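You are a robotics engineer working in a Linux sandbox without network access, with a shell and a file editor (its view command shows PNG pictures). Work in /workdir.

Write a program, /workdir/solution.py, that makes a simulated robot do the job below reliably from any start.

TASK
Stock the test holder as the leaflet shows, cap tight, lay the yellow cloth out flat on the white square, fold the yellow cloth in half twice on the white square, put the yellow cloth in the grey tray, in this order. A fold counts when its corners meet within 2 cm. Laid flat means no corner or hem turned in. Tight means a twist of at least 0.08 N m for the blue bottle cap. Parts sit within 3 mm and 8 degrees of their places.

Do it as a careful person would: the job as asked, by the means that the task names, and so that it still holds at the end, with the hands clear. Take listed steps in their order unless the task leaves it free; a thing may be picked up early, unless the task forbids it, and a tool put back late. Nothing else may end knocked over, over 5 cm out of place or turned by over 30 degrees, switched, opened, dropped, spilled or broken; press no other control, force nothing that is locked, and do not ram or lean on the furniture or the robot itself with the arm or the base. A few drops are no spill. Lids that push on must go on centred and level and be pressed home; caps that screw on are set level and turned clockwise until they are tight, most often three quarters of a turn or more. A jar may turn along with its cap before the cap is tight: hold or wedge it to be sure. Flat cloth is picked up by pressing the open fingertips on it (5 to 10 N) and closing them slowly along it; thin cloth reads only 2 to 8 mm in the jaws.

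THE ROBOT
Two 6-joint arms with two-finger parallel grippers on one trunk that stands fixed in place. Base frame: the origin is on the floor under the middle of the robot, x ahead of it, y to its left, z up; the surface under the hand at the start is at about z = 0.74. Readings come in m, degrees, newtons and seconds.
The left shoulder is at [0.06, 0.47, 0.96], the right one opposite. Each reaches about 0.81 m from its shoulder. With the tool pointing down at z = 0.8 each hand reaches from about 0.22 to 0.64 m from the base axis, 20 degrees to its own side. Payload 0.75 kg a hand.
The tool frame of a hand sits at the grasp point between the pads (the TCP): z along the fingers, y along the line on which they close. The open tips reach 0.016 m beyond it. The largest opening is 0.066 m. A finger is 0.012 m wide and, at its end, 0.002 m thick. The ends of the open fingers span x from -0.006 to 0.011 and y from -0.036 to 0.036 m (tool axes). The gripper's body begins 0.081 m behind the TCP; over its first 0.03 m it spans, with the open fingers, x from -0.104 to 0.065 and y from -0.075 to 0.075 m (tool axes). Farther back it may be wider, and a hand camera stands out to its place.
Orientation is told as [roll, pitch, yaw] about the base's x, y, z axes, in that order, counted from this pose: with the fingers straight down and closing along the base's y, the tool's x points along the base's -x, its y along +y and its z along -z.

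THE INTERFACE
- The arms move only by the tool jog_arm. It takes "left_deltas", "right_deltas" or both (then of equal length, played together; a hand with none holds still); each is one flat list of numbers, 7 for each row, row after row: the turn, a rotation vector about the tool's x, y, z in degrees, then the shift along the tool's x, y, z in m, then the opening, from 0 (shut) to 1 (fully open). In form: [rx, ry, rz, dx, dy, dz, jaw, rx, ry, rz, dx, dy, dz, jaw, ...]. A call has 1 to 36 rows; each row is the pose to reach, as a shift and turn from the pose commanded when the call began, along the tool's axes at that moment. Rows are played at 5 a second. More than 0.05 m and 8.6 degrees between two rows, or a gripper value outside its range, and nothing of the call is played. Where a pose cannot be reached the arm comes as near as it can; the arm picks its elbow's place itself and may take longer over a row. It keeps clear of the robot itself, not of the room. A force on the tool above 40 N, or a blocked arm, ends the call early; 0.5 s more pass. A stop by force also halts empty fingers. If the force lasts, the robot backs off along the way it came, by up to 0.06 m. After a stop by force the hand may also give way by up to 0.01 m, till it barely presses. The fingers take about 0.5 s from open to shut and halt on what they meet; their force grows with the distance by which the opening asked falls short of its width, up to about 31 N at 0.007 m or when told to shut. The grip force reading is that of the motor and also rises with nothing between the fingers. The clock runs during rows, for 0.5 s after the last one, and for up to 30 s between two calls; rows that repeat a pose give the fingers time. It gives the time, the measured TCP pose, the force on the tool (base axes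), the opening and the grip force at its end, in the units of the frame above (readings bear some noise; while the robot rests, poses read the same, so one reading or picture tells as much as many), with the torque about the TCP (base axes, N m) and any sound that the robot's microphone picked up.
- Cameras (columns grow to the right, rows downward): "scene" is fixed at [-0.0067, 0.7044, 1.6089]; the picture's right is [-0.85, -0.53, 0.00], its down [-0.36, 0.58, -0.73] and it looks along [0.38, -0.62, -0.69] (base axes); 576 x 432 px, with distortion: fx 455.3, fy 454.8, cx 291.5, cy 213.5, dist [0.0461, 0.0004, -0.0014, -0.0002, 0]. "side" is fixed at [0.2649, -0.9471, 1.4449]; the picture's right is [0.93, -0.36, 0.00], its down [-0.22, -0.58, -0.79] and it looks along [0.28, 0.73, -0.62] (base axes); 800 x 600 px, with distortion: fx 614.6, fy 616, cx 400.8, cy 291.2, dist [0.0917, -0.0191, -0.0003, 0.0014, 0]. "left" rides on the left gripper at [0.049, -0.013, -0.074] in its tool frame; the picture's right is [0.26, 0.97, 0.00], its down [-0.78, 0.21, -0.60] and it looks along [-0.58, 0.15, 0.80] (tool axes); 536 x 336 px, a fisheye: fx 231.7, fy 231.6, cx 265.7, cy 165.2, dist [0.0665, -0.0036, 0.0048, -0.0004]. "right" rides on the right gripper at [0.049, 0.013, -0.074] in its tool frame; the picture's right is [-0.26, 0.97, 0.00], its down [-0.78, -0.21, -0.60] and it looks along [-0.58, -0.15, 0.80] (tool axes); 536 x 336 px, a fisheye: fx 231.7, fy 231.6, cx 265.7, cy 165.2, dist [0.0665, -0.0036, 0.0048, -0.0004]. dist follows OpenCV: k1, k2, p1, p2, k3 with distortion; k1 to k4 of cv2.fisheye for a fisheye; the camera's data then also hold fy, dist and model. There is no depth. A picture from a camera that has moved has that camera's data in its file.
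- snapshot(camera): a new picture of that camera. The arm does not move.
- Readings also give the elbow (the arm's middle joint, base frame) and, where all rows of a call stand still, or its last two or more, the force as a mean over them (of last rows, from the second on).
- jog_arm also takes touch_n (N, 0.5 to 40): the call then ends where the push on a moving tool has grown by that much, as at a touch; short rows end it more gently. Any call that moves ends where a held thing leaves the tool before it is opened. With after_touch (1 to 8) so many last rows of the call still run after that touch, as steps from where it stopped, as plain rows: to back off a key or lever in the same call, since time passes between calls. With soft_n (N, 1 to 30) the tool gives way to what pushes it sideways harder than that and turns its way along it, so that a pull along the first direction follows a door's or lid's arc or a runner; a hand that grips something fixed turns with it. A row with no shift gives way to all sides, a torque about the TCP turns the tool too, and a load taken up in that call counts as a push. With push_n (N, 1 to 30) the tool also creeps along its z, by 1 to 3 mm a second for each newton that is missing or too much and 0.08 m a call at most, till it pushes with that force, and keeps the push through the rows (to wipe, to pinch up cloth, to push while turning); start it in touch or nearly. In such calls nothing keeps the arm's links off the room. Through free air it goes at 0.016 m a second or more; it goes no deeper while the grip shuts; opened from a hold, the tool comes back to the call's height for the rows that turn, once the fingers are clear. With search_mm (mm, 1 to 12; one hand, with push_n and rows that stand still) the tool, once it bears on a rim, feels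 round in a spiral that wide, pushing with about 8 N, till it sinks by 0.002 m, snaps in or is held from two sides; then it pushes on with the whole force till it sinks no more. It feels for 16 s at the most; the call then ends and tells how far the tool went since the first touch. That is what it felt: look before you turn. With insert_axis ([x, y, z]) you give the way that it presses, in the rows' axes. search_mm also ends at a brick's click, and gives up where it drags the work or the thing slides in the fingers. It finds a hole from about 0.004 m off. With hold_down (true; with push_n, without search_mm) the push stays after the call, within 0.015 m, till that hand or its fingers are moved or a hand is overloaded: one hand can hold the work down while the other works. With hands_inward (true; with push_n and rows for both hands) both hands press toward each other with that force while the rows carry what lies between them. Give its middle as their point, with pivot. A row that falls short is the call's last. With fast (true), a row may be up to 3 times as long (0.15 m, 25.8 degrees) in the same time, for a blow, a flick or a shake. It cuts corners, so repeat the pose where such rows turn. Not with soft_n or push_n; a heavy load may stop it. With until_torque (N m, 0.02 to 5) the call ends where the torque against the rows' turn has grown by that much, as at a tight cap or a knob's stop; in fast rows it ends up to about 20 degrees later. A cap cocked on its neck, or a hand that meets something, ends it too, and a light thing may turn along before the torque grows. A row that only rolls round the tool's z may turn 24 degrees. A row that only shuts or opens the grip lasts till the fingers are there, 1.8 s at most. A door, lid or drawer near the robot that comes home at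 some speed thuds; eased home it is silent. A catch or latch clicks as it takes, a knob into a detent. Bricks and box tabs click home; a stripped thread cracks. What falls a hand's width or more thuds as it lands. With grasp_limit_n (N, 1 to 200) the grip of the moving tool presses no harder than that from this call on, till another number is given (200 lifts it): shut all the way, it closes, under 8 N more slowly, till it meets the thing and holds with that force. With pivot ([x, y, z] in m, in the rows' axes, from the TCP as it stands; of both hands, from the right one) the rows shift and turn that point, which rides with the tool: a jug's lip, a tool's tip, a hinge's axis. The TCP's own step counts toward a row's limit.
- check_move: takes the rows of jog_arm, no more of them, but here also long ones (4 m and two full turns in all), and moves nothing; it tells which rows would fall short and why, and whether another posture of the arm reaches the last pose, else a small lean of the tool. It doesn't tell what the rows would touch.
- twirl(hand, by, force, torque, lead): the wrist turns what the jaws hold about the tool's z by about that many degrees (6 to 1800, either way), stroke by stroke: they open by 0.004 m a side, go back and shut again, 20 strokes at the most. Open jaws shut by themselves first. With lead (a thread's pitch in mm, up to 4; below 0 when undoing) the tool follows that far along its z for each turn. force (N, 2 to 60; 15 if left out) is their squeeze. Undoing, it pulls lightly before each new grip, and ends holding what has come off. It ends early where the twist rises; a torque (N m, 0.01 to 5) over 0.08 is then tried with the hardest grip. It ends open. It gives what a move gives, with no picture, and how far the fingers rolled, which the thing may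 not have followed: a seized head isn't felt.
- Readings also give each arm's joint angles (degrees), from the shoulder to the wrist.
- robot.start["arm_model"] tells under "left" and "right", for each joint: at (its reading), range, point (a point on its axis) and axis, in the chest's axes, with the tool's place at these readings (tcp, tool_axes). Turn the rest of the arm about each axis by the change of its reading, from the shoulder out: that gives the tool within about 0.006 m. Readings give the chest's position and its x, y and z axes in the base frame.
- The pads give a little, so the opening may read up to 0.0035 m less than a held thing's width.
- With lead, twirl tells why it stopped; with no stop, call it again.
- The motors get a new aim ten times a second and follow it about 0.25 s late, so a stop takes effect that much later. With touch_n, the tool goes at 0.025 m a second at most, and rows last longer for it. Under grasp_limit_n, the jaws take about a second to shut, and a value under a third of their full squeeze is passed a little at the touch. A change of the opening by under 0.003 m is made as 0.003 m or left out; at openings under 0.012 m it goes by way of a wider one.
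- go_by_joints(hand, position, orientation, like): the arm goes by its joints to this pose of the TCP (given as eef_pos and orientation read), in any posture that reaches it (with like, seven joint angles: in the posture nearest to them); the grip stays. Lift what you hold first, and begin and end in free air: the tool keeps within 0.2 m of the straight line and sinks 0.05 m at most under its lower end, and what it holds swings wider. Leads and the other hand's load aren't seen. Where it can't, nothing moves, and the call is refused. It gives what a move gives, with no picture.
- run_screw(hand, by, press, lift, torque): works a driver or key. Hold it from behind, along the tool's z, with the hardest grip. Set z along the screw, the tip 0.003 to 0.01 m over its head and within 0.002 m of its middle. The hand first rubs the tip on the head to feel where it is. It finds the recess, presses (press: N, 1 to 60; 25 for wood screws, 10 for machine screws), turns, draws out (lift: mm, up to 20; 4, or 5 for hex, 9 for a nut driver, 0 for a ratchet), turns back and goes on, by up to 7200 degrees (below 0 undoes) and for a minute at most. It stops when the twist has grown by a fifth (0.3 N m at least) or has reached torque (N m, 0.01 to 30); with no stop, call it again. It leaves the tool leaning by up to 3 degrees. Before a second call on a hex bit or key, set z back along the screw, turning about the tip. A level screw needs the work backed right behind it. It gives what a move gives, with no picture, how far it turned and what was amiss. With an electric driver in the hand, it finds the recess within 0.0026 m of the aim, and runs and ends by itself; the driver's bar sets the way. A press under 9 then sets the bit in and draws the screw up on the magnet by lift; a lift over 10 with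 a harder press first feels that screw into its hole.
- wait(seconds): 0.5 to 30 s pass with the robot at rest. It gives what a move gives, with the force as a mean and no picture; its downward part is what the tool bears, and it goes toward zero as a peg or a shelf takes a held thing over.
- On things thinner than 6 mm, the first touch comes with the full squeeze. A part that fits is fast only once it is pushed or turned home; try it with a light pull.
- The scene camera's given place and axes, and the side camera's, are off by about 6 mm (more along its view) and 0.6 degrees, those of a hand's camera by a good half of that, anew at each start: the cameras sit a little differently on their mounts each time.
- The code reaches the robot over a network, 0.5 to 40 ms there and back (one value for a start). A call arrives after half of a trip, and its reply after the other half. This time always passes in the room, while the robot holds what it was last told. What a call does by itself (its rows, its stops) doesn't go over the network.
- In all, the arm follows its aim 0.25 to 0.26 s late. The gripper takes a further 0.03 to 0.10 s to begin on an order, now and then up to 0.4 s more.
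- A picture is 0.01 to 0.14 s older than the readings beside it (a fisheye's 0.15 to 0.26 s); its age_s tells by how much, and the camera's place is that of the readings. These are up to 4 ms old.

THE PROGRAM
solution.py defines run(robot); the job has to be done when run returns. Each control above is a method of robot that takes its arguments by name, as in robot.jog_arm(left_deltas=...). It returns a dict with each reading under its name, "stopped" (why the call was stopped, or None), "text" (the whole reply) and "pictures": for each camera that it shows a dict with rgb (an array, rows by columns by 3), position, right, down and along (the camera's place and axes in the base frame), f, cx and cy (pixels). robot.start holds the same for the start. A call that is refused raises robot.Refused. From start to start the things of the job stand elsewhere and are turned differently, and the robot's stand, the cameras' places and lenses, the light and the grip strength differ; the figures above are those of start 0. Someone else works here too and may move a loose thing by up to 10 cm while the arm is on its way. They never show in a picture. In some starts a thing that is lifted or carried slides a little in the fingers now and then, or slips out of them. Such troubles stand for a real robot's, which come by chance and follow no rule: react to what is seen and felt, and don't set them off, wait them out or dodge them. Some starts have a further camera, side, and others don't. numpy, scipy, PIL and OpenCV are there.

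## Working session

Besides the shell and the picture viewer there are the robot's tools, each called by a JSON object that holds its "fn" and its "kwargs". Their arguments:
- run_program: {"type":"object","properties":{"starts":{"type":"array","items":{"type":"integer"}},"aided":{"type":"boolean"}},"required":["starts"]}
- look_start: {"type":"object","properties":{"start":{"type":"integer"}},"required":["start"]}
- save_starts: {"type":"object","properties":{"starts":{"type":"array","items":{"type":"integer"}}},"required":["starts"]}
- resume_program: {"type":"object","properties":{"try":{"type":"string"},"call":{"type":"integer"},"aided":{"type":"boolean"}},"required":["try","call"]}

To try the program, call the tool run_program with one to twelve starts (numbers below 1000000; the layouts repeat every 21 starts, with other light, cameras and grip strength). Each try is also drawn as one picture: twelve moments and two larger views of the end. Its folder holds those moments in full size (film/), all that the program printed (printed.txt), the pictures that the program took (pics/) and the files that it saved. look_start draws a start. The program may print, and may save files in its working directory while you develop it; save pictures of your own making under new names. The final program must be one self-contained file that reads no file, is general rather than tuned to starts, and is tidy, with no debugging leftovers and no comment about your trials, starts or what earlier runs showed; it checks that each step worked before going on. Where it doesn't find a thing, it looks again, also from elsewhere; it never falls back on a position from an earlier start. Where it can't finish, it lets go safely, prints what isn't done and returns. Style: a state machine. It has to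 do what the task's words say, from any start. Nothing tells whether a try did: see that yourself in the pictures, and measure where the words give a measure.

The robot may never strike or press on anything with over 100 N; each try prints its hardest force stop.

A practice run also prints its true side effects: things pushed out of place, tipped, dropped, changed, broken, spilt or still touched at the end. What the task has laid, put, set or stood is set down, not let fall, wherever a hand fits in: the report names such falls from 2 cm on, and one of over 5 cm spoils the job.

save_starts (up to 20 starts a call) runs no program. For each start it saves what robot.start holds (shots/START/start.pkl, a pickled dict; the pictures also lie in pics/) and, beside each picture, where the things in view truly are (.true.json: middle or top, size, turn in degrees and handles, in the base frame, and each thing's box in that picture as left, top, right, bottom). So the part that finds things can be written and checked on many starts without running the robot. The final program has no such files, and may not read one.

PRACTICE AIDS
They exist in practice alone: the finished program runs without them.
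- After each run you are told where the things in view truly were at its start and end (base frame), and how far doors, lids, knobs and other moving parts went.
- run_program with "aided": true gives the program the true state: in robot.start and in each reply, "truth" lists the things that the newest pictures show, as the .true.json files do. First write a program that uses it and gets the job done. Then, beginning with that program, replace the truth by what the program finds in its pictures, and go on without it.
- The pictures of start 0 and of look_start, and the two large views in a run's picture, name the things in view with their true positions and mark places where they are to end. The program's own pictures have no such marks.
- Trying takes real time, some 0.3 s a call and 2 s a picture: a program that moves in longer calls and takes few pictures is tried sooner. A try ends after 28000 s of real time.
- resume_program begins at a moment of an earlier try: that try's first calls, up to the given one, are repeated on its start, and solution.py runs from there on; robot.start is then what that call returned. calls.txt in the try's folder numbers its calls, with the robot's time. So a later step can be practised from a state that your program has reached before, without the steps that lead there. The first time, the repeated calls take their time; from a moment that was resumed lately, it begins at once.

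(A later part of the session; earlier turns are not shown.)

```bash
cd /workdir; ls; wc -l src/*.py; cat src/i_cloth.py
```

```text
cal
exp
lib.py
pics
runs
shots
solution.py
src
start0
tools
view
   175 src/a_geometry.py
   299 src/b_arm.py
   237 src/c_views.py
   206 src/d_shapes.py
   317 src/e_scene.py
   243 src/f_room.py
   182 src/g_parts.py
   213 src/h_stock.py
   618 src/i_cloth.py
   210 src/j_job.py
  2700 total


# ---------------------------------------------------------------- seeing the cloth

CLOTH_GRID = Grid([0.18, -0.72], [0.76, 0.54], 0.002)
CLOTH_SIDE = 0.25


def flat(heading):
    return toward(heading)[:2]


class Tip:
    """A pointed place of the cloth's outline, and how much it differs from a corner that lies flat."""

    def __init__(self, point, inward, oddness):
        self.point, self.inward, self.oddness = point, inward, oddness


class Outline:
    """The cloth as seen from above."""

    def __init__(self, views, z):
        grid = CLOTH_GRID
        yellow, seen = np.ones(grid.shape, np.float32), np.zeros(grid.shape, bool)
        for view in views:
            sees, rgb = grid.look(view, z)
            yellow[sees] = np.minimum(yellow[sees], likeness("cloth", rgb))
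            seen |= sees
        patches, count = ndimage.label(ndimage.binary_opening((yellow > 0.5) & seen, np.ones((3, 3))))
        sizes = np.bincount(patches.ravel())[1:]
        if not count or sizes.max() * grid.cell ** 2 < 0.003:
            raise Moved("the cloth is not to be seen")
        self.mask = ndimage.binary_fill_holes(ndimage.binary_closing(patches == 1 + sizes.argmax(), iterations=2))
        self.whole = seen[ndimage.binary_dilation(self.mask, iterations=2)].mean() > 0.998
        self.measure()

    def measure(self):
        grid = CLOTH_GRID
        self.share, self.centre = self.mask.sum() * (grid.cell / CLOTH_SIDE) ** 2, grid.xy[self.mask].mean(0)
        self.inside = (ndimage.distance_transform_edt(self.mask) - ndimage.distance_transform_edt(~self.mask)) * grid.cell
        border = max(cv2.findContours(self.mask.astype(np.uint8), cv2.RETR_EXTERNAL, cv2.CHAIN_APPROX_NONE)[0], key=len)
        self.border = border[:, 0] * grid.cell + grid.low
        self.box = cv2.boxPoints(cv2.minAreaRect(self.border.astype(np.float32))).astype(float)
        self.sides = norm(self.box[1:3] - self.box[:2]) + grid.cell
        self.gaps = norm(self.box[:, None] - self.border).min(1)
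        self.tips = self.find_tips()

    def depth_at(self, X):
        return CLOTH_GRID.read(self.inside + 1, X) - 1

    def reach(self, point, heading):
        """How far the cloth goes on from a point."""
        steps = np.arange(0.0, 0.4, 0.001)
        return steps[np.argmax(self.depth_at(point + steps[:, None] * flat(heading)) < 0)]

    def axis_near(self, heading):
        """The heading along a side of the cloth that comes nearest to a given one."""
        return heading + wrap(4 * (heading_of(self.box[1] - self.box[0]) - heading)) / 4

    def widths(self, heading):
        """The cloth's length along a heading, near its one side, in the middle and near its other side."""
        spots = [self.centre + flat(heading + side) * max(self.reach(self.centre, heading + side) - 0.025, 0) * abs(side) / 90
                 for side in (90, 0, -90)]
        return np.array([self.reach(spot, heading) + self.reach(spot, heading + 180) for spot in spots])

    def folds(self):
        """How many times the cloth is neatly folded in half: 0 if it lies flat, None if it is in disorder."""
        widths = np.array([self.widths(self.axis_near(0) + turn) for turn in (0, 90)])
        halved = widths.mean(1) < 0.75 * CLOTH_SIDE
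        least, most = np.where(halved, 0.115, 0.238), np.where(halved, 0.141 if halved.all() else 0.138, 0.27)
        neat = np.all((least < widths.min(1)) & (widths.max(1) < most)) and self.gaps.max() < 0.016
        return int(halved.sum()) if neat and (halved.any() or self.share > 1.0) else None

    def midway(self, point, heading):
        """The middle of the cloth on a line through a point."""
        return point + flat(heading) * (self.reach(point, heading) - self.reach(point, heading + 180)) / 2

    def find_tips(self):
        lengths = np.r_[0, np.cumsum(norm(np.diff(self.border, axis=0)))]
        border = np.stack([np.interp(np.arange(0, lengths[-1], 0.002), lengths, column) for column in self.border.T], 1)
        smooth, angles = ndimage.gaussian_filter1d(border, 1.0, axis=0, mode="wrap"), []
        for reach in (26, 13):
            back, ahead = (unit(np.roll(smooth, k, 0) - smooth) for k in (reach, -reach))
            inward = unit(back + ahead)
            angles.append(np.where(self.depth_at(smooth + 0.008 * inward) > 0.002,
                                   np.degrees(np.arccos(np.clip(np.sum(back * ahead, 1), -1, 1))), 180))
        sharpest = (angles[1] == ndimage.minimum_filter1d(angles[1], 25, mode="wrap")) & (angles[1] < 150)
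        return [Tip(border[k], inward[k], (abs(angles[0][k] - 93) + abs(angles[1][k] - 96)) / 40) for k in np.flatnonzero(sharpest)]

    def spot_near(self, point, closing, opening):
        """The place nearest to a point where both fingertips, closing along a heading, come down on cloth."""
        spots = CLOTH_GRID.xy[self.mask]
        spots = spots[norm(spots - point) < 0.08]
        half = flat(closing) * opening / 2
        good = np.minimum(self.depth_at(spots + half), self.depth_at(spots - half)) > 0.009
        return spots[good][np.argmin(norm(spots[good] - point))] if good.any() else None

    def hems(self, tried):
        """Pairs of tips that may be the ends of one hem, with a cost for each, the likeliest first.
        Tips at the places that have been tried count as less likely."""
        pairs = []
        for first, second in itertools.combinations(self.tips, 2):
            span = second.point - first.point
            across = (self.border - first.point) @ unit([-span[1], span[0]])
            beyond = min(across.max(), -across.min())
            length = (norm(span) - CLOTH_SIDE) / (0.02 if norm(span) > CLOTH_SIDE else 0.1 - 0.08 * self.share)
            again = sum(norm(tip.point - xy) < 0.06 for tip in (first, second) for xy in tried)
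            if norm(span) > 0.12:
                pairs.append((min(first.oddness, 2) + min(second.oddness, 2) + abs(length) + beyond / 0.02 + 1.2 * again, first, second))
        return sorted(pairs, key=lambda pair: pair[0])


# ---------------------------------------------------------------- handling the cloth

class Pinch:
    """Where a hand takes the cloth; its fingers close across the heading. `inward` leads to more of the cloth."""

    def __init__(self, hands, arm, spot, heading, inward):
        self.arm, self.spot, self.heading, self.inward = arm, spot, heading, at_height(unit(inward), 0.0)
        self.cost, self.pose = hands.pose(arm, hands.point(spot), heading, level=True)
        if self.pose and hands.place.clearance([self.pose], hands.OPENING, cloth=False)[0] < 0.004:
            self.cost, self.pose = np.inf, None


class EdgePinch:
    """Takes all layers at an edge of the folded cloth: one fingertip presses on them, and the other, a little
    lower, scrapes over the bench toward it and pushes them up into a ridge."""

    OUTSIDE, INSIDE, PUSH, DRAG, MOST_TILT = 0.005, 0.04, 6.5, 2.5, 14.0

    def __init__(self, hands, arm, edge, inward, side, thickness):
        self.hands, self.arm, self.inward, self.thickness = hands, arm, toward(inward), thickness
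        self.heading, self.sense, self.span = inward + side, -np.sign(side), self.OUTSIDE + self.INSIDE
        self.spot = edge + flat(inward) * self.INSIDE
        self.cost, self.last = hands.pose(arm, hands.point(self.spot, thickness / 2), self.heading, True, self.tilt_at(0.0))
        self.pose = self.last and self.pose_at(self.span)
        if self.pose and (arm.joints_for(*self.pose, margin=1.0) is None
                          or hands.place.clearance([self.pose], self.span, cloth=False)[0] < 0.004):
            self.cost, self.pose = np.inf, None

    def tilt_at(self, opening):
        return self.sense * min(np.degrees(np.arctan2(self.thickness, opening + 0.002)), self.MOST_TILT)

    def pose_at(self, opening):
        (p, R), tip = self.last, self.hands.point(self.spot, self.thickness / 2)
        T = rotation(toward(self.heading) * np.radians(self.tilt_at(opening) - self.tilt_at(0.0)))
        return tip + T @ (p - tip) - self.inward * opening / 2, T @ R

    def push_at(self, opening, drag):
        q = self.arm.joints_for(*self.pose_at(opening), margin=-9.0)
        return self.arm.command_to_push(q, self.inward * drag - UP * self.PUSH)

    def take(self):
        hands, arm = self.hands, self.arm
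        hands.place.park(hands.place.other(arm))
        hands.approach({arm: (self.pose[0] + UP * 0.06, self.pose[1])}, self.span)
        hands.shift({arm: self.pose}, UP * 0.004, step=0.015)
        play({arm: [self.push_at(self.span, 0.0)]})
        note("down", (hands.tip(arm) - at_height(self.spot, hands.place.bench) + self.inward * self.span / 2) * 1e3)
        while True:
            openings = np.r_[np.linspace(arm.opening, 0.0, 2 + int(arm.opening / 0.004))[1:], 0.0]
            if play({arm: [self.push_at(opening, self.DRAG) for opening in openings]}, 0.0):
                break
            arm.check_stop()
            arm.jaw = arm.opening / arm.MAX_OPENING
        arm.grip(0.0, rows=2)
        note("shut", (hands.tip(arm) - at_height(self.spot, hands.place.bench)) * 1e3, arm.opening, arm.squeeze)


class Hands:
    """Handles cloth, with one hand or with both side by side."""

    OPENING, PUSH, THINNEST = 0.046, 4.0, 0.001
    TIP, TIP_WIDTH = np.array([0.004, 0.0, 0.016]), 0.0085

    def __init__(self, place):
        self.place = place

    def point(self, xy, height=0.0):
        return at_height(xy, self.place.bench + height)

    def pose(self, arm, tip, heading, level, tilt=0.0):
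        """The cost and the pose that bring the fingertips to a point, closing across a heading. If `level`, the
        line between them is tilted about that heading by no more than the given angle."""
        best, way = (np.inf, None), heading if level else arm.heading_to(tip)
        steepest = 55 + 29 * ramp(tip[2] - self.place.bench, 0.03, 0.12)
        for lean in np.arange(steepest, -40 if level else 0, -2):
            R = tool_axes(way, lean, heading - way)
            if R[2, 0] > np.sin(np.radians(steepest - 14)) and steepest < 70:
                continue
            R = rotation(toward(heading) * np.radians(tilt)) @ R
            p = tip - R @ self.TIP + UP * abs(R[2, 0]) * self.TIP_WIDTH / 2
            q = arm.joints_for(p, R)
            cost = np.inf if q is None else arm.strain(q) + (lean / 45) ** 2 + 0.2 - 0.9 * R[:, 2] @ toward(arm.heading_to(tip))
            if cost < best[0]:
                best = cost, (p, R)
        return best

    def tip(self, arm):
        p, R = arm.pose
        return p + R @ self.TIP

    def pinches(self, arm, outline, point, heading):
        """The ways to pinch the cloth near a point, the best first; it is best with the given heading."""
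        ways = []
        for change in (0, 22, -22, 45, -45, 68, -68, 90):
            spot = outline.spot_near(point, heading + change + 90, self.OPENING)
            for flip in (0, 180) if spot is not None else ():
                ways.append(Pinch(self, arm, spot, heading + change + flip, spot - point))
                ways[-1].cost += abs(change) / 25 + (norm(spot - point) - self.OPENING / 2 - 0.01) / 0.02
        return sorted((pinch for pinch in ways if pinch.pose), key=lambda pinch: pinch.cost)

    def approach(self, poses, opening):
        """Take each hand to a pose, whichever has to go first."""
        for attempt in range(4):
            try:
                for arm in list(poses)[::(-1) ** attempt]:
                    self.place.travel(arm, poses[arm], opening=opening)
                return
            except Blocked:
                if attempt == 3:
                    raise
                if attempt > 0:
                    self.place.park_both()

    def lead(self, ways, **options):
        """Lead the hands through their poses, and on to the last even if the cloth slips."""
        while not move(ways, **options):
            for arm in ways:
                arm.check_stop()
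            arm, way = next(iter(ways.items()))
            nearest = int(np.argmin([norm(p - arm.pose[0]) for p, _ in way]))
            note("lead stopped", arm.reply["stopped"][8:40], [(a.opening, a.squeeze) for a in ways])
            ways = {arm: way[nearest:] for arm, way in ways.items()}

    def shift(self, poses, vector, **options):
        self.lead({arm: [(p + vector, R)] for arm, (p, R) in poses.items()}, **options)

    def nip(self, poses, opening):
        """Press the open fingertips on the cloth, close them slowly along it and lift them a little."""
        self.shift(poses, UP * 0.003, step=0.015)
        pushes = {arm: [arm.command_to_push(arm.joints_for(*pose, margin=-9.0), -UP * self.PUSH)] for arm, pose in poses.items()}
        play(pushes)
        while not play({arm: push * (1 + int(max(arm.opening for arm in poses) / 0.004)) for arm, push in pushes.items()}, 0.0):
            for arm in poses:
                arm.check_stop()
                arm.jaw = arm.opening / arm.MAX_OPENING
        self.shift(poses, UP * 0.012, step=0.006, rest=2)
        note("took", opening, [(arm.hand[0], arm.opening) for arm in poses])

    def take(self, pinches, retry):
        """Pinch the cloth up with each hand; one that comes up empty may try again with a wider span."""
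        poses = {pinch.arm: pinch.pose for pinch in pinches}
        if len(poses) == 1:
            self.place.park(self.place.other(*poses))
        self.approach({arm: (p + UP * 0.06, R) for arm, (p, R) in poses.items()}, self.OPENING)
        self.nip(poses, self.OPENING)
        for pinch in pinches if retry else ():
            arm, (p, R) = pinch.arm, pinch.pose
            if arm.opening < self.THINNEST and arm.joints_for(p + pinch.inward * 0.01, R) is not None:
                arm.move([(p + UP * 0.03, R)])
                arm.grip(self.OPENING + 0.012)
                self.nip({arm: (p + pinch.inward * 0.01, R)}, self.OPENING + 0.012)
        if min(arm.opening for arm in poses) < self.THINNEST:
            self.open_out(poses)
            raise Moved("the fingers did not get hold of the cloth")

    def open_out(self, poses, ends=None):
        """Open the fingertips lightly pressed down, which flattens what they pinched; they may glide on meanwhile."""
        def at(share, *heights):
            return {arm: [(p + UP * height, R) for height in heights for p, R in [between(pose, (ends or poses)[arm], share)]]
                    for arm, pose in poses.items()}

        self.lead(at(0.0, -0.006), step=0.005)
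        self.lead(at(0.15, -0.006), step=0.012, opening=0.014)
        self.lead(at(0.55, -0.006), step=0.006, rest=0 if ends else 4, opening=self.OPENING + 0.003)
< truncated lines 302-366 >
...ost)
        return ways, worst

    def works(self, ways, starts):
        """Whether the hands can go through their poses, clear of things and of each other."""
        if not ways or min(self.hands.place.clearance(way, self.hands.OPENING, cloth=False).min() for way in ways.values()) < 0.002:
            return False
        counts = np.max([arm.rows_needed(way, 0.05, starts[arm]) for arm, way in ways.items()], axis=0)
        paths = [arm.path_through(way, counts, starts[arm]) for arm, way in ways.items()]
        if any(path is None for path in paths):
            return False
        return len(ways) == 1 or min(Arm.gap_to(*ways, *pair) for pair in zip(*paths)) > 0.015

    def rate(self, stations, width=None):
        """Add the cost of going through some stations; it is endless where that cannot be done."""
        ways, cost = self.ways([(self.here, 0.001, 0.0)] + stations, width or self.width) if self.cost < np.inf else (None, 0)
        self.cost += cost if self.works(ways, {pinch.arm: pinch.pose for pinch in self.pinches}) else np.inf

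    def follow(self, stations, width, step):
        self.hands.lead(self.ways(stations, width)[0], step=step)
        note(*["slipped"] * int(min(pinch.arm.opening for pinch in self.pinches) < self.hands.THINNEST))

    def poses_at(self, station, width):
        return {arm: way[0] for arm, way in self.ways([station], width)[0].items()}

    @staticmethod
    def best(courses, what, most=4):
        """The cheapest of the first few courses that can be run."""
        usable = list(itertools.islice((course for course in courses if course.cost < np.inf), most))
        if not usable:
            raise NoWay(f"the hands find no way to {what}")
        return min(usable, key=lambda course: course.cost)


class Draw(Course):
    """Draws the cloth by its edge along a heading to a point. The strip beyond the fingers hangs down, so they
    stay above it, land with a step back, and open as they glide on: then it is not turned under."""

    GLIDE, BACK_STEP = 0.065, 0.012

    def landing(self, edge, heading, aside=0.0):
        self.way = flat(heading)
        self.end = edge - self.way * (self.hands.OPENING / 2 - 0.003)
        self.touch = self.end - self.way * self.GLIDE - [0.0, aside]
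        return [(self.touch + self.way * self.BACK_STEP, 0.032, 1.0), (self.touch, 0.003, 1.0)]

    def glide_end(self):
        return [(self.end, 0.0, 1.0)]

    def let_go(self, width):
        self.hands.open_out(self.poses_at((self.touch, 0.0, 1.0), width), self.poses_at(*self.glide_end(), width))


class Tow(Draw):
    """Draws the cloth over the bench by one tip, which also pulls it out to its length."""

    def __init__(self, hands, pinch, end):
        heading = heading_of(end - pinch.spot)
        super().__init__(hands, [pinch], np.clip(wrap(heading + 180 - heading_of(pinch.inward)), -45, 45))
        landing = self.landing(end, heading)
        run = self.touch - self.here
        self.stations = [(self.here, 0.04, 0.0), (self.here + 0.45 * run, np.clip(norm(run) / 2, 0.04, 0.1), 0.5)] + landing
        self.rate(self.stations + self.glide_end())

    @classmethod
    def plan(cls, hands, outline, goal, tried):
        way, options = unit(goal - outline.centre), []
        for arm, tip in itertools.product(hands.place.arms, outline.tips):
            end = goal + way * 0.15
            end = end - flat(arm.heading_to(end)) * max(arm.distance_to(end) - 0.66, 0)
            gain = min((tip.point - outline.centre) @ way, 0.1) + 0.5 * (end - goal) @ way
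            cost = 0.3 * tip.oddness - gain / 0.02 + 2 * sum(norm(tip.point - xy) < 0.04 for xy in tried)
            if arm.distance_to(tip.point) < 0.74 and (end - tip.point) @ way > 0.06:
                options += [(cost + pinch.cost, pinch, end) for pinch in hands.pinches(arm, outline, tip.point, heading_of(tip.inward) + 90)[:4]]
        return cls.best((cls(hands, pinch, end) for _, pinch, end in sorted(options, key=lambda option: option[0])), "get at the cloth", 1)

    def run(self):
        self.hands.take(self.pinches, retry=True)
        self.follow(self.stations, 0.0, 0.03)
        self.let_go(0.0)


class Lay(Draw):
    """Lifts the cloth by two tips, stretches it between the hands, and lays it down round a point."""

    HEIGHT = 0.27

    def __init__(self, hands, outline, pinches, middle):
        span = pinches[0].spot - pinches[1].spot
        super().__init__(hands, pinches, wrap(90 - heading_of(span)))
        heading = 180 if (outline.centre - self.here) @ flat(-self.turn) > 0 else 0
        aloft = np.array([middle[0] - 0.02, min(middle[1], 0.2)])
        self.rise = [(self.here, 0.05, 0.0), (0.7 * self.here + 0.3 * aloft, 0.16, 0.3), (aloft, self.HEIGHT - 0.02, 1.0)]
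        for run, aside in ((0.26, 0.0), (0.24, 0.0), (0.23, 0.005), (0.22, 0.01), (0.21, 0.015)):
            landing = self.landing(middle + flat(heading) * CLOTH_SIDE / 2, heading, aside)
            start = self.touch - self.way * run - [0.0, 2 * aside]
            start[0] = np.clip(start[0], 0.26, 0.61)
            self.fall = [(start, self.HEIGHT, 1.0), (start + self.way * 0.015, 0.205, 1.0)] + landing
            if self.ways(self.fall + [(self.touch + [0.0, 0.003], 0.0, 1.0)], max(self.width, 0.2))[0]:
                break
        self.rate(self.rise + self.fall + self.glide_end(), max(self.width, 0.2))

    @classmethod
    def plan(cls, hands, outline, tips, middle):
        options = []
        for ends in (tips, tips[::-1]):
            along = heading_of(ends[0].point - ends[1].point)
            if abs(wrap(90 - along)) < 125:
                options += itertools.product(*(hands.pinches(arm, outline, tip.point, along)[:5] for arm, tip in zip(hands.place.arms, ends)))
        options = [pair for pair in sorted(options, key=lambda pair: pair[0].cost + pair[1].cost)
                   if Arm.gap_to(*hands.place.arms, *(pinch.arm.joints_for(*pinch.pose) for pinch in pair)) > 0.02]
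        return cls.best((cls(hands, outline, pair, middle) for pair in options[:10]), "lay the cloth down", 1)

    def run(self):
        hands = self.hands
        hands.take(self.pinches, retry=True)
        self.follow(self.rise, self.width, 0.035)
        width = hands.stretch() + 0.002
        if not self.works(self.ways(self.fall + self.glide_end(), width)[0], {arm: arm.pose for arm in hands.place.arms}):
            width = max(self.width, 0.2)
        self.follow(self.fall[:-1], width, 0.028)
        self.follow(self.fall[-1:], width, 0.01)
        self.let_go(width)


class Spreading:
    """Chooses the steps that lead to a flat cloth on the square. It is opened up where both hands reach it well."""

    def __init__(self, hands):
        self.hands, self.tried = hands, []
        square = hands.place.square.origin[:2]
        self.home = np.array([min(square[0], 0.45), min(square[1] - 0.05, 0.04)])
        for share in np.linspace(0, 1, 5):
            self.aim = square - [0.02 * share, 0.006 + 0.016 * share]
            if hands.pose(hands.place.arms[1], hands.point(self.aim - [0.0, 0.1]), 90, True)[1]:
                break

    def best_lay(self, outline):
        """The likeliest way to lay the cloth out by one of its hems, and where it will then lie."""
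        best = np.inf, None, None
        for cost, *tips in outline.hems(self.tried)[:5]:
            if cost > min(best[0] - 1, 7):
                break
            for middle in [self.aim] * int(cost < 2.2 and outline.share > 0.7) + [self.home]:
                with contextlib.suppress(Failed):
                    lay = Lay.plan(self.hands, outline, tips, middle)
                    best = min(best, (cost + 0.4 * lay.cost - 0.5 * (middle is self.aim), lay, middle), key=lambda option: option[0])
                    break
        return best[1:]

    def step(self, outline):
        """Do the next step. Gives where the cloth should then be."""
        course, middle = self.best_lay(outline) if norm(outline.centre - self.home) < 0.13 or outline.share > 0.6 else (None, None)
        if course is None:
            middle = self.home if norm(outline.centre - self.home) > 0.05 else self.home + [0.0, 0.08]
            course = Tow.plan(self.hands, outline, middle, self.tried)
        note(course=course)
        self.tried += [pinch.spot for pinch in course.pinches]
        course.run()
        self.tried = [self.hands.tip(pinch.arm)[:2] for pinch in course.pinches]
        return middle


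class Fold(Course):
    """Lifts the cloth along its middle, so that its halves hang together, and lays them down along a heading."""

    def __init__(self, hands, pinches, turn, heading, edge):
        super().__init__(hands, pinches, turn)
        self.way, hang = flat(heading), CLOTH_SIDE / 2 - hands.OPENING / 2
        self.end = edge - self.way * hands.OPENING / 2
        start = self.end - self.way * (hang + 0.06)
        self.rise = [(self.here, 0.03, 0.0), (self.here, hang + 0.02, 0.0), (start, hang + 0.03, 1.0)]
        self.fall = [(self.end - self.way * 0.02, 0.024, 1.0), (self.end, 0.01, 1.0)]
        self.leave = [(self.end + self.way * ahead, height, 1.0) for ahead, height in ((0.01, 0.01), (0.028, 0.01), (0.028, 0.06))]
        self.rate(self.rise + self.fall + self.leave)

    @classmethod
    def first(cls, hands, outline, middle):
        """Both hands take the ends of the fold line; the fold comes to lie toward the robot."""
        along, choices = outline.axis_near(0), []
        for arm, side in zip(hands.place.arms, (along + 90, along - 90)):
            spot = outline.midway(outline.centre + flat(side) * (outline.reach(outline.centre, side) - 0.025), along)
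            spot = spot + flat(side) * (min(outline.reach(spot + flat(along) * hands.OPENING * half, side) for half in (0.5, -0.5)) - 0.012)
            choices.append([Pinch(hands, arm, spot, side + change + flip, -flat(side)) for change in (0, 8, -8, 16, -16) for flip in (0, 180)])
            for pinch in choices[-1]:
                pinch.cost += abs(wrap(2 * (pinch.heading - side))) / 24
        pairs = sorted(itertools.product(*choices), key=lambda pair: pair[0].cost + pair[1].cost)
        edge = middle - [CLOTH_SIDE / 2 - 0.005, 0.0]
        return cls.best((cls(hands, pair, -along, 180, edge) for pair in pairs[:12]), "fold the cloth", 2)

    def run(self):
        hands = self.hands
        hands.take(self.pinches, retry=False)
        self.follow(self.rise, self.width + 0.004, 0.02)
        self.follow(self.fall, self.width + 0.004, 0.018)
        hands.lead(self.ways(self.leave[:1], self.width + 0.004)[0], opening=0.02)
        hands.lead(self.ways(self.leave[1:], self.width + 0.004)[0], step=0.012)


class Flip(Course):
    """Takes one end of the once folded cloth and lays it over on the other."""

    THICKNESS, OFF_MIDDLE, SHORT, OPENING = 0.0014, 0.012, 0.002, 0.03

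    def __init__(self, hands, pinch, edge, length, turn):
        super().__init__(hands, [pinch], turn)
        end = length - pinch.INSIDE - self.SHORT

        def stations(*rows, share=0.0):
            return [(edge + pinch.inward[:2] * run, height, share, tilt * pinch.sense) for run, height, tilt in rows]

        self.over = stations((pinch.INSIDE, 0.012, 12), (pinch.INSIDE + 0.03, 0.05, 12), (length / 2, 0.068, 10))
        self.down = stations((end - 0.035, 0.048, 4), (end - 0.008, 0.022, 4), (end, 0.008, 4))
        self.leave = stations((end + 0.008, 0.008, 4), (end + 0.01, 0.009, 4))
        self.leave += stations((end + 0.055, 0.009, 4), (end + 0.055, 0.07, 4), share=1.0)
        self.rate(self.over + self.down + self.leave)

    @classmethod
    def plan(cls, hands, outline):
        along = outline.axis_near(-90)
        middle = outline.midway(outline.centre, along + 90) + flat(along + 90) * cls.OFF_MIDDLE
        back, ahead = outline.reach(middle, along + 180), outline.reach(middle, along)
        edge = middle - flat(along) * back
        pinches = [EdgePinch(hands, arm, edge, along, side, cls.THICKNESS) for arm in hands.place.arms for side in (90, -90)]
        return cls.best((cls(hands, pinch, edge, back + ahead, turn) for turn in (0, -12, -25) for pinch in pinches), "fold the cloth again", 2)

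    def run(self):
        hands, pinch = self.hands, self.pinches[0]
        pinch.take()
        self.follow(self.over, 0.0, 0.015)
        note(snap=pinch.arm)
        self.follow(self.down, 0.0, 0.012)
        hands.lead(self.ways(self.leave[:1], 0.0)[0], opening=self.OPENING)
        hands.lead(self.ways(self.leave[1:3], 0.0)[0], step=0.008)
        hands.lead(self.ways(self.leave[3:], 0.0)[0], step=0.02)


class Stow(Course):
    """Takes the folded cloth by an edge, and lays it into the tray along a heading, the same side up."""

    THICKNESS = 0.0016

    def __init__(self, hands, pinch, length, heading):
        super().__init__(hands, [pinch], wrap(heading + 180 - heading_of(pinch.inward)))
        inward, way, hang, tilt = pinch.inward[:2], flat(heading), length - pinch.INSIDE, pinch.tilt_at(0.0)
        tray = hands.place.tray.origin[:2]
        rim, end = tray - way * Tray.HALF, tray + way * (length / 2 - pinch.INSIDE + 0.003)
        self.rise = [(self.here, 0.012, 0.0, tilt), (self.here + inward * 0.012, 0.05, 0.0, tilt / 2)]
        self.carry = [(self.here + inward * 0.01 - [0.0, 0.07], 0.05, 0.3), (rim - way * 0.18, 0.05, 1.0)]
        self.fall = [(rim - way * 0.05, 0.055, 1.0), (rim + way * 0.02, 0.055, 1.0), (end - way * 0.02, 0.03, 1.0), (end, 0.014, 1.0)]
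        self.leave = [(end + way * 0.012, 0.009, 1.0), (end + way * 0.012, 0.07, 1.0)]
        self.rate(self.rise + self.carry + self.fall + self.leave)

    @classmethod
    def plan(cls, hands, outline):
        arm = min(hands.place.arms, key=lambda arm: arm.distance_to(hands.place.tray.origin))
        inward, heading = outline.axis_near(0), wrap(4 * heading_of(hands.place.tray.axes[:, 0])) / 4 - 90
        options = []
        for aside in (0.0, 0.008, 0.016, 0.024):
            middle = outline.midway(outline.centre, inward + 90) - flat(inward + 90) * aside
            back, ahead = outline.reach(middle, inward + 180), outline.reach(middle, inward)
            for side in (90, -90):
                pinch = EdgePinch(hands, arm, middle - flat(inward) * back, inward, side, cls.THICKNESS)
                pinch.cost += aside / 0.01
                options += [(pinch, back + ahead, heading)] * bool(pinch.pose)
        options.sort(key=lambda option: option[0].cost)
        return cls.best((cls(hands, *option) for option in options), "reach the tray")

    def run(self):
        hands, pinch = self.hands, self.pinches[0]
        pinch.take()
        self.follow(self.rise, 0.0, 0.012)
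        note(snap=pinch.arm)
        self.follow(self.carry, 0.0, 0.025)
        self.follow(self.fall, 0.0, 0.012)
        hands.lead(self.ways(self.leave[:1], 0.0)[0], opening=0.04, rest=3)
        hands.lead(self.ways(self.leave[1:], 0.0)[0], step=0.015)
```

```bash
cd /workdir; cat src/j_job.py; cat exp/dbg.py; cat tools/build.py
```

```text
# ---------------------------------------------------------------- the job

class Job:
    """The state machine. Each state does one step, checks it, and gives the state that follows.

    survey -> choose_part -> pick_up -> (set_down | seat | put_cap_on -> tighten_cap) -> check_part -> choose_part ...
    -> inspect_cloth -> (spread | fold | fold_again | stow) -> inspect_cloth ... -> check_holder -> finish

    A fault in any state leads to recover, and from there to a new look at the bench or at the cloth.
    """

    MOST_SURVEYS, MOST_CLOTH_LOOKS = 12, 40
    SURVEY_SHIFTS = np.array([[0.0, 0.0, 0.0], [-0.02, 0.04, 0.01], [0.01, -0.04, 0.02]])

    def __init__(self, robot):
        self.place = Workplace(robot)
        self.hands = Hands(self.place)
        self.goal = self.carry = self.spreading = self.outline = self.cloth_at = None
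        self.cap_tight = self.stowed = False
        self.folds = -1
        self.surveys = self.misses = self.cloth_looks = 0

    def run(self):
        state = self.survey
        while state:
            note(state=state)
            try:
                state = state()
            except Exception as fault:
                print(f"{state.__name__.replace('_', ' ')}: {fault}")
                note(fault=fault)
                state = self.recover

    def open_goals(self):
        return [goal for goal in self.place.goals if goal not in self.place.seated or goal.shape is CAP and not self.cap_tight]

    @property
    def stocked(self):
        return bool(self.place.goals) and not self.open_goals()

    # ---- the holder

    def survey(self):
        place = self.place
        if self.surveys == self.MOST_SURVEYS:
            return self.finish
        self.surveys += 1
        views = place.look_round(self.SURVEY_SHIFTS[(self.surveys - 1) % len(self.SURVEY_SHIFTS)])
        if not place.calibrated:
            place.calibrate(views)
        place.find_fixtures(views)
        place.take_stock(views)
        self.cap_tight &= place.goals[1] in place.seated
        self.spreading = self.spreading or Spreading(self.hands)
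        if place.heap.any():
            self.cloth_at = np.median(BENCH_GRID.xy[place.heap > 0], axis=0)
        note(survey=self)
        return self.choose_part

    def choose_part(self):
        """Plan the next carry for the first part of the leaflet that is not yet in its place."""
        place = self.place
        if self.stocked:
            return self.inspect_cloth
        self.goal = goal = self.open_goals()[0]
        if goal in place.seated:
            place.seated.remove(goal)
            place.loose.append(Body(CAP, goal.at(0.002)))
        parts = sorted((part for part in place.loose if part.shape is goal.shape), key=lambda part: norm(part.middle - goal.foot))
        for roomy, part in itertools.product((True, False), parts):
            with contextlib.suppress(Failed):
                self.carry = Carry(place, Planner(place, part, goal, roomy).next_transfer())
                note(carry=self.carry)
                return self.pick_up
        self.misses += 1
        print(f"the {goal.shape.name} is " + ("out of reach" if parts else "not to be seen"))
        return self.survey if self.misses % 2 else self.uncover

    def uncover(self):
        """Draw the cloth aside, for a part may lie under it or too near it."""
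        outline, home = self.hands.find(self.cloth_spots(), 0.003), self.spreading.home
        Tow.plan(self.hands, outline, home if norm(outline.centre - home) > 0.12 else home - [0.06, 0.22], []).run()
        return self.survey

    def pick_up(self):
        transfer = self.carry.transfer
        self.carry.pick_up()
        self.misses = 0
        if transfer.target is not self.goal:
            return self.set_down
        if self.goal.shape is not CAP:
            return self.seat
        return self.tighten_cap if norm(transfer.part.foot - self.goal.foot) < 0.003 else self.put_cap_on

    def set_down(self):
        self.carry.set_down()
        return self.choose_part

    def seat(self):
        self.carry.seat()
        return self.check_part

    def put_cap_on(self):
        self.carry.set_on_bottle()
        return self.tighten_cap

    def tighten_cap(self):
        self.carry.held = None
        self.cap_tight = Capping(self.place, self.carry.arm).tighten()
        self.carry.let_go()
        return self.check_part

    def check_part(self):
        if not self.place.sits([self.place.look(self.carry.arm)], self.goal):
            raise Moved(f"the {self.goal.shape.name} is not seen in its place")
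        self.place.seated.append(self.goal)
        if self.goal.shape is CAP and not self.cap_tight:
            raise Failed("the cap is not tight yet")
        return self.choose_part

    # ---- the cloth

    def cloth_spots(self):
        square, tray = self.place.square.origin[:2], self.place.tray.origin[:2]
        return [spot for spot in (self.cloth_at, (square + tray) / 2, square, tray) if spot is not None]

    def inspect_cloth(self):
        """See what stage the cloth has reached. Each fold counts only if the stage before it was seen on the square."""
        place = self.place
        if self.cloth_looks == self.MOST_CLOTH_LOOKS:
            return self.finish
        self.cloth_looks += 1
        place.heap[:] = 0.0
        self.outline = outline = self.hands.find(self.cloth_spots(), 0.003 + 0.002 * max(self.folds, 0))
        self.cloth_at, folds, corners = outline.centre, outline.folds(), self.hands.point(outline.box)
        on_square = np.abs(place.square.own(corners)[:, :2]).max() < Square.HALF + 0.012
        note(outline=outline, job=self)
        if folds == self.folds == 2:
            self.stowed = np.abs(place.tray.own(corners)[:, :2]).max() < Tray.HALF + 0.004
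            return self.check_holder if self.stowed else self.stow
        self.stowed = False
        if folds is not None and folds <= self.folds + 1 and on_square:
            self.folds = folds
            return (self.fold, self.fold_again, self.stow)[folds]
        self.folds = -1
        return self.spread

    def spread(self):
        self.cloth_at = self.spreading.step(self.outline)
        return self.inspect_cloth

    def fold(self):
        return self.follow(lambda: Fold.first(self.hands, self.outline, self.spreading.aim), self.outline.centre - [0.05, 0.0])

    def fold_again(self):
        return self.follow(lambda: Flip.plan(self.hands, self.outline), self.outline.centre - [0.0, 0.06])

    def stow(self):
        self.place.find_tray()
        return self.follow(lambda: Stow.plan(self.hands, self.outline), self.place.tray.origin[:2])

    def follow(self, plan, end):
        """Run a course with the cloth; where there is none from how it lies, it is laid out anew."""
        try:
            course = plan()
        except NoWay as fault:
            print(fault)
            self.folds = -1
            return self.spread
        note(course=course)
        course.run()
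        self.cloth_at = end
        return self.inspect_cloth

    # ---- the end

    def check_holder(self):
        place = self.place
        views = place.look_at(place.holder.origin)
        place.seated = [goal for goal in place.goals if place.sits(views, goal)]
        return self.finish if self.stocked else self.survey

    def put_down(self):
        if self.carry and self.carry.held:
                self.carry.put_back()
            self.carry.held = None
        for arm in self.place.arms:
                self.place.free(arm)

    def recover(self):
        self.put_down()
        return self.inspect_cloth if self.stocked else self.survey

    def finish(self):
        self.put_down()
            self.place.park_both()
        steps = {"stock the test holder": self.place.goals and len(self.place.seated) == len(self.place.goals),
                 "tighten the cap": self.cap_tight, "lay the cloth out flat": self.folds >= 0,
                 "fold the cloth twice": self.folds == 2, "put the cloth in the tray": self.stowed}
        left = [step for step, done in steps.items() if not done]
        print("Not done: " + ", ".join(left) if left else "The job is done.")


def run(robot):
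    Job(robot).run()


# ---- dev harness
import pickle, traceback, os, re, sys, time
np.set_printoptions(precision=3,suppress=True,linewidth=190,legacy='1.25') if int(np.__version__.split('.')[0])>1 else np.set_printoptions(precision=3,suppress=True,linewidth=190)
class Rec:
    def __init__(s,robot):
        s._r=robot; s.start=robot.start; s.Refused=robot.Refused; s.log=[]; s.tag=''; s.things={}; s.t=0; s.see(robot.start)
    def see(s,r):
        s.t=r.get('t',s.t)
        if r.get('truth') and r.get('pictures'): s.truth=r['truth']
    def __getattr__(s,name):
        if name=='truth': return None
        f=getattr(s._r,name)
        def call(**kw):
            try: r=f(**kw)
            except s.Refused as e:
                s.log.append((name,kw,{'refused':str(e)},s.tag)); raise
            q=dict(r); q['pictures']={c:{k:(cv2.imencode('.png',v)[1] if k=='rgb' else v) for k,v in p.items()} for c,p in r.get('pictures',{}).items()}
            if name!='snapshot' and not q['pictures']: q.pop('truth',None)
            s.see(r); s.log.append((name,kw,q,s.tag)); return r
        return call
    def save(s): pickle.dump((s.start,s.log),open('log.pkl','wb'))
D=type('D',(),dict(rb=None,views=[],shots=[],job=None,states=[]))
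def thing(name):
    r=[t for t in D.rb.truth or [] if t['name']==name]
    return r[0] if r else None
def mm(x): return (np.array(x)*1e3).round().astype(int).tolist()
def cloth_truth():
    c=thing('yellow cloth')
    if not c: return None
    C=np.array(c['own_corners']); d=sorted(norm(C[i]-C[j]) for i in range(4) for j in range(i)); e=sorted(norm((C[i]-C[j])[:2]) for i in range(4) for j in range(i))
    return 'open',c['lies_open'],'top',mm(c['top_z']-.74),'d3',mm(d),'dxy',mm(e),'z',mm(C[:,2]-.74)
def snapshot_job(job):
    """all that is needed to go on from here in a resumed run"""
    W=job.place; b=lambda x:(x.shape.name,x.foot,x.axis)
    return dict(x=W.estimate.x,cov=W.estimate.cov,bench=W.bench,clutter=W.clutter.astype(np.float16),heap=W.heap.astype(np.float16),bare=W.bare,fix=[(k.origin,k.axes) for k in (W.holder,W.tray,W.square)],
        loose=[b(x) for x in W.loose],seated=[W.goals.index(g) for g in W.seated],jaws=[a.jaw for a in W.arms],commands=[(a.command,a.astray) for a in W.arms],tried=list(job.spreading.tried),
        job={k:getattr(job,k) for k in ('cap_tight','stowed','folds','surveys','misses','cloth_looks','cloth_at')})
def restore(job,c):
    W=job.place; W.estimate.x,W.estimate.cov=c['x'],c['cov']; W.calibrated=True
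    for a in W.arms: a.offsets=W.estimate[a.hand+' joints']
    W.bench,W.clutter,W.heap,W.bare=c['bench'],c['clutter'].astype(float),c['heap'].astype(float),c['bare']
    W.holder,W.tray,W.square=[k(*v) for k,v in zip((Holder,Tray,Square),c['fix'])]
    W.loose=[Body({s.name:s for s in GRIP_HEIGHT}[n],f_,a_) for n,f_,a_ in c['loose']]
    W.goals=W.holder.stock(); W.seated=[W.goals[k] for k in c['seated']]
    job.__dict__.update(c['job']); job.spreading=Spreading(job.hands); job.spreading.tried=list(c['tried'])
def note(*a,views=None,state=None,fault=None,survey=None,carry=None,course=None,outline=None,job=None,snap=None):
    rb=D.rb
    if a: print('     ',*a)
    if views: D.views=views
    if state:
        rb.tag=state.__name__; J=state.__self__
        if rb.tag in ('choose_part','inspect_cloth','survey') and J.spreading:
            D.states.append((len(rb.log)+D.base,round(rb.t,1),rb.tag,snapshot_job(J)))
    if fault: print('FAULT',len(rb.log)+D.base,[(a.hand[0],a.reply['stopped'][:70]) for a in D.job.place.arms if a.reply.get('stopped')]); (isinstance(fault,Failed) or traceback.print_exc(file=sys.stdout))
    if fault and not isinstance(fault,Failed): raise KeyboardInterrupt
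    if survey:
        W=survey.place; print(len(rb.log)+D.base,rb.t,'SURVEY bench',round(W.bench,4),'sq',mm(W.square.origin[:2]),'aim',mm(survey.spreading.aim),'tray',mm(W.tray.origin[:2]),'seated',len(W.seated),' '.join(f"{b.shape.name}{mm(b.middle)}{round(angle_between(b.axis,UP)) or ''}" for b in W.loose).replace(', ',','))
    if carry:
        T=carry.transfer; print(len(rb.log)+D.base,rb.t,T.part.shape.name,T.arm.hand,mm(T.part.middle),'direct' if T.target is D.job.goal else mm(T.target.middle),'lean',[round(angle_between(x[1][:,2],-UP)) for x in (T.pick,T.place)],'askew',round(abs(90-angle_between(T.part.axis,T.pick[1][:,1]))))
    if course:
        C=course; print('  ',type(C).__name__,round(C.cost,1),[(p.arm.hand[0],mm(p.spot),round(wrap(p.heading))) for p in C.pinches],'turn',round(C.turn),'way',getattr(C,'way',''))
        if D.shots: D.shots[-1]['marks']+=[(p.spot,p.heading) for p in C.pinches]
    if snap: t=rb.tag; rb.tag='snap'; rb.snapshot(camera=snap.hand); rb.tag=t
    if outline:
        O=outline; a=O.axis_near(0); W=job.place
        print(len(rb.log)+D.base,rb.t,'CLOTH',O.folds(),round(O.share,2),'' if O.whole else 'PART',mm(O.centre),round(a),mm(O.widths(a)),mm(O.widths(a+90)),'gaps',mm(O.gaps),'sq',mm(np.abs(W.square.own(at_height(O.box,0))[:,:2]).max()),'tray',mm(np.abs(W.tray.own(at_height(O.box,0))[:,:2]).max()),'\n    true',*cloth_truth() or '')
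        g=CLOTH_GRID; tot=np.zeros(g.shape+(3,)); w=np.zeros(g.shape)
        for v in D.views:
            seen,rgb=g.look(v,W.bench+.003); k=(0.3/norm(at_height(g.xy[seen],.74)-v.t))**8; tot[seen]+=rgb*k[:,None]; w[seen]+=k
        D.shots.append(dict(im=np.clip(tot/(w[...,None]+1e-9),0,255).astype(np.uint8),border=O.border,centre=O.centre,area=O.share,true=thing('yellow cloth'),call=len(rb.log)+D.base,marks=[],mask=O.mask))
    if state and os.path.exists('/workdir/exp/stop.txt'):
        try: stop=eval(open('/workdir/exp/stop.txt').read() or 'False',dict(globals(),J=state.__self__,S=state.__name__,t=rb.t))
        except Exception: stop=False
        if stop: print('STOPPED'); raise KeyboardInterrupt
def run(robot):
    sys.stdout=open('out.txt','w',buffering=1); D.rb=rb=Rec(robot); D.base=0; st=int(re.search(r'start(\d+)',os.getcwd()).group(1))
    try:
        if robot.start['t']>1:
            import glob
            for f in sorted(glob.glob(f'/workdir/runs/*_start{st}/states.pkl'),reverse=True):
                start,S=pickle.load(open(f,'rb')); m=[x for x in S if abs(x[1]-robot.start['t'])<0.06]
                if m: break
            D.base,_,name,c=m[0]; rb.start=start; D.job=job=Job(rb); restore(job,c); r=rb.wait(seconds=0.5)
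            for a,j,(cmd,astray) in zip(job.place.arms,c['jaws'],c['commands']): a.read(r); a.jaw,a.command,a.astray=j,cmd,astray
            print('RESUMED',f,name); first=getattr(job,name); survey=job.survey
            def once(): del job.survey; return first
            once.__self__=job; job.survey=once
        else: D.job=job=Job(rb)
        job.run()
    except BaseException: traceback.print_exc(file=sys.stdout,limit=0 if isinstance(sys.exc_info()[1],KeyboardInterrupt) else None)
    finally:
        print('END',len(rb.log)+D.base,rb.t); rb.save(); pickle.dump(D.shots,open('shots.pkl','wb')); pickle.dump((dict(rb.start),D.states),open('states.pkl','wb'))
"""build.py: lib.py only; build.py dev [files]: solution.py with the harness; build.py final: the clean program"""
import sys,glob,re
txt=''.join(open(p).read() for p in sorted(glob.glob('/workdir/src/[a-y]_*.py')))
open('/workdir/lib.py','w').write(txt+'\n\ndef note(*a,**k):\n    if a and VERBOSE: print("   ",*a)\nVERBOSE=False\n')
if len(sys.argv)>1:
    if sys.argv[1]=='final': txt=re.sub(r'^ *note\(.*\n','',txt,flags=re.M)
    else: txt+=''.join(open(a).read() for a in ['/workdir/exp/dbg.py']+sys.argv[2:])
    compile(txt,'solution.py','exec')
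    open('/workdir/solution.py','w').write(txt)
```

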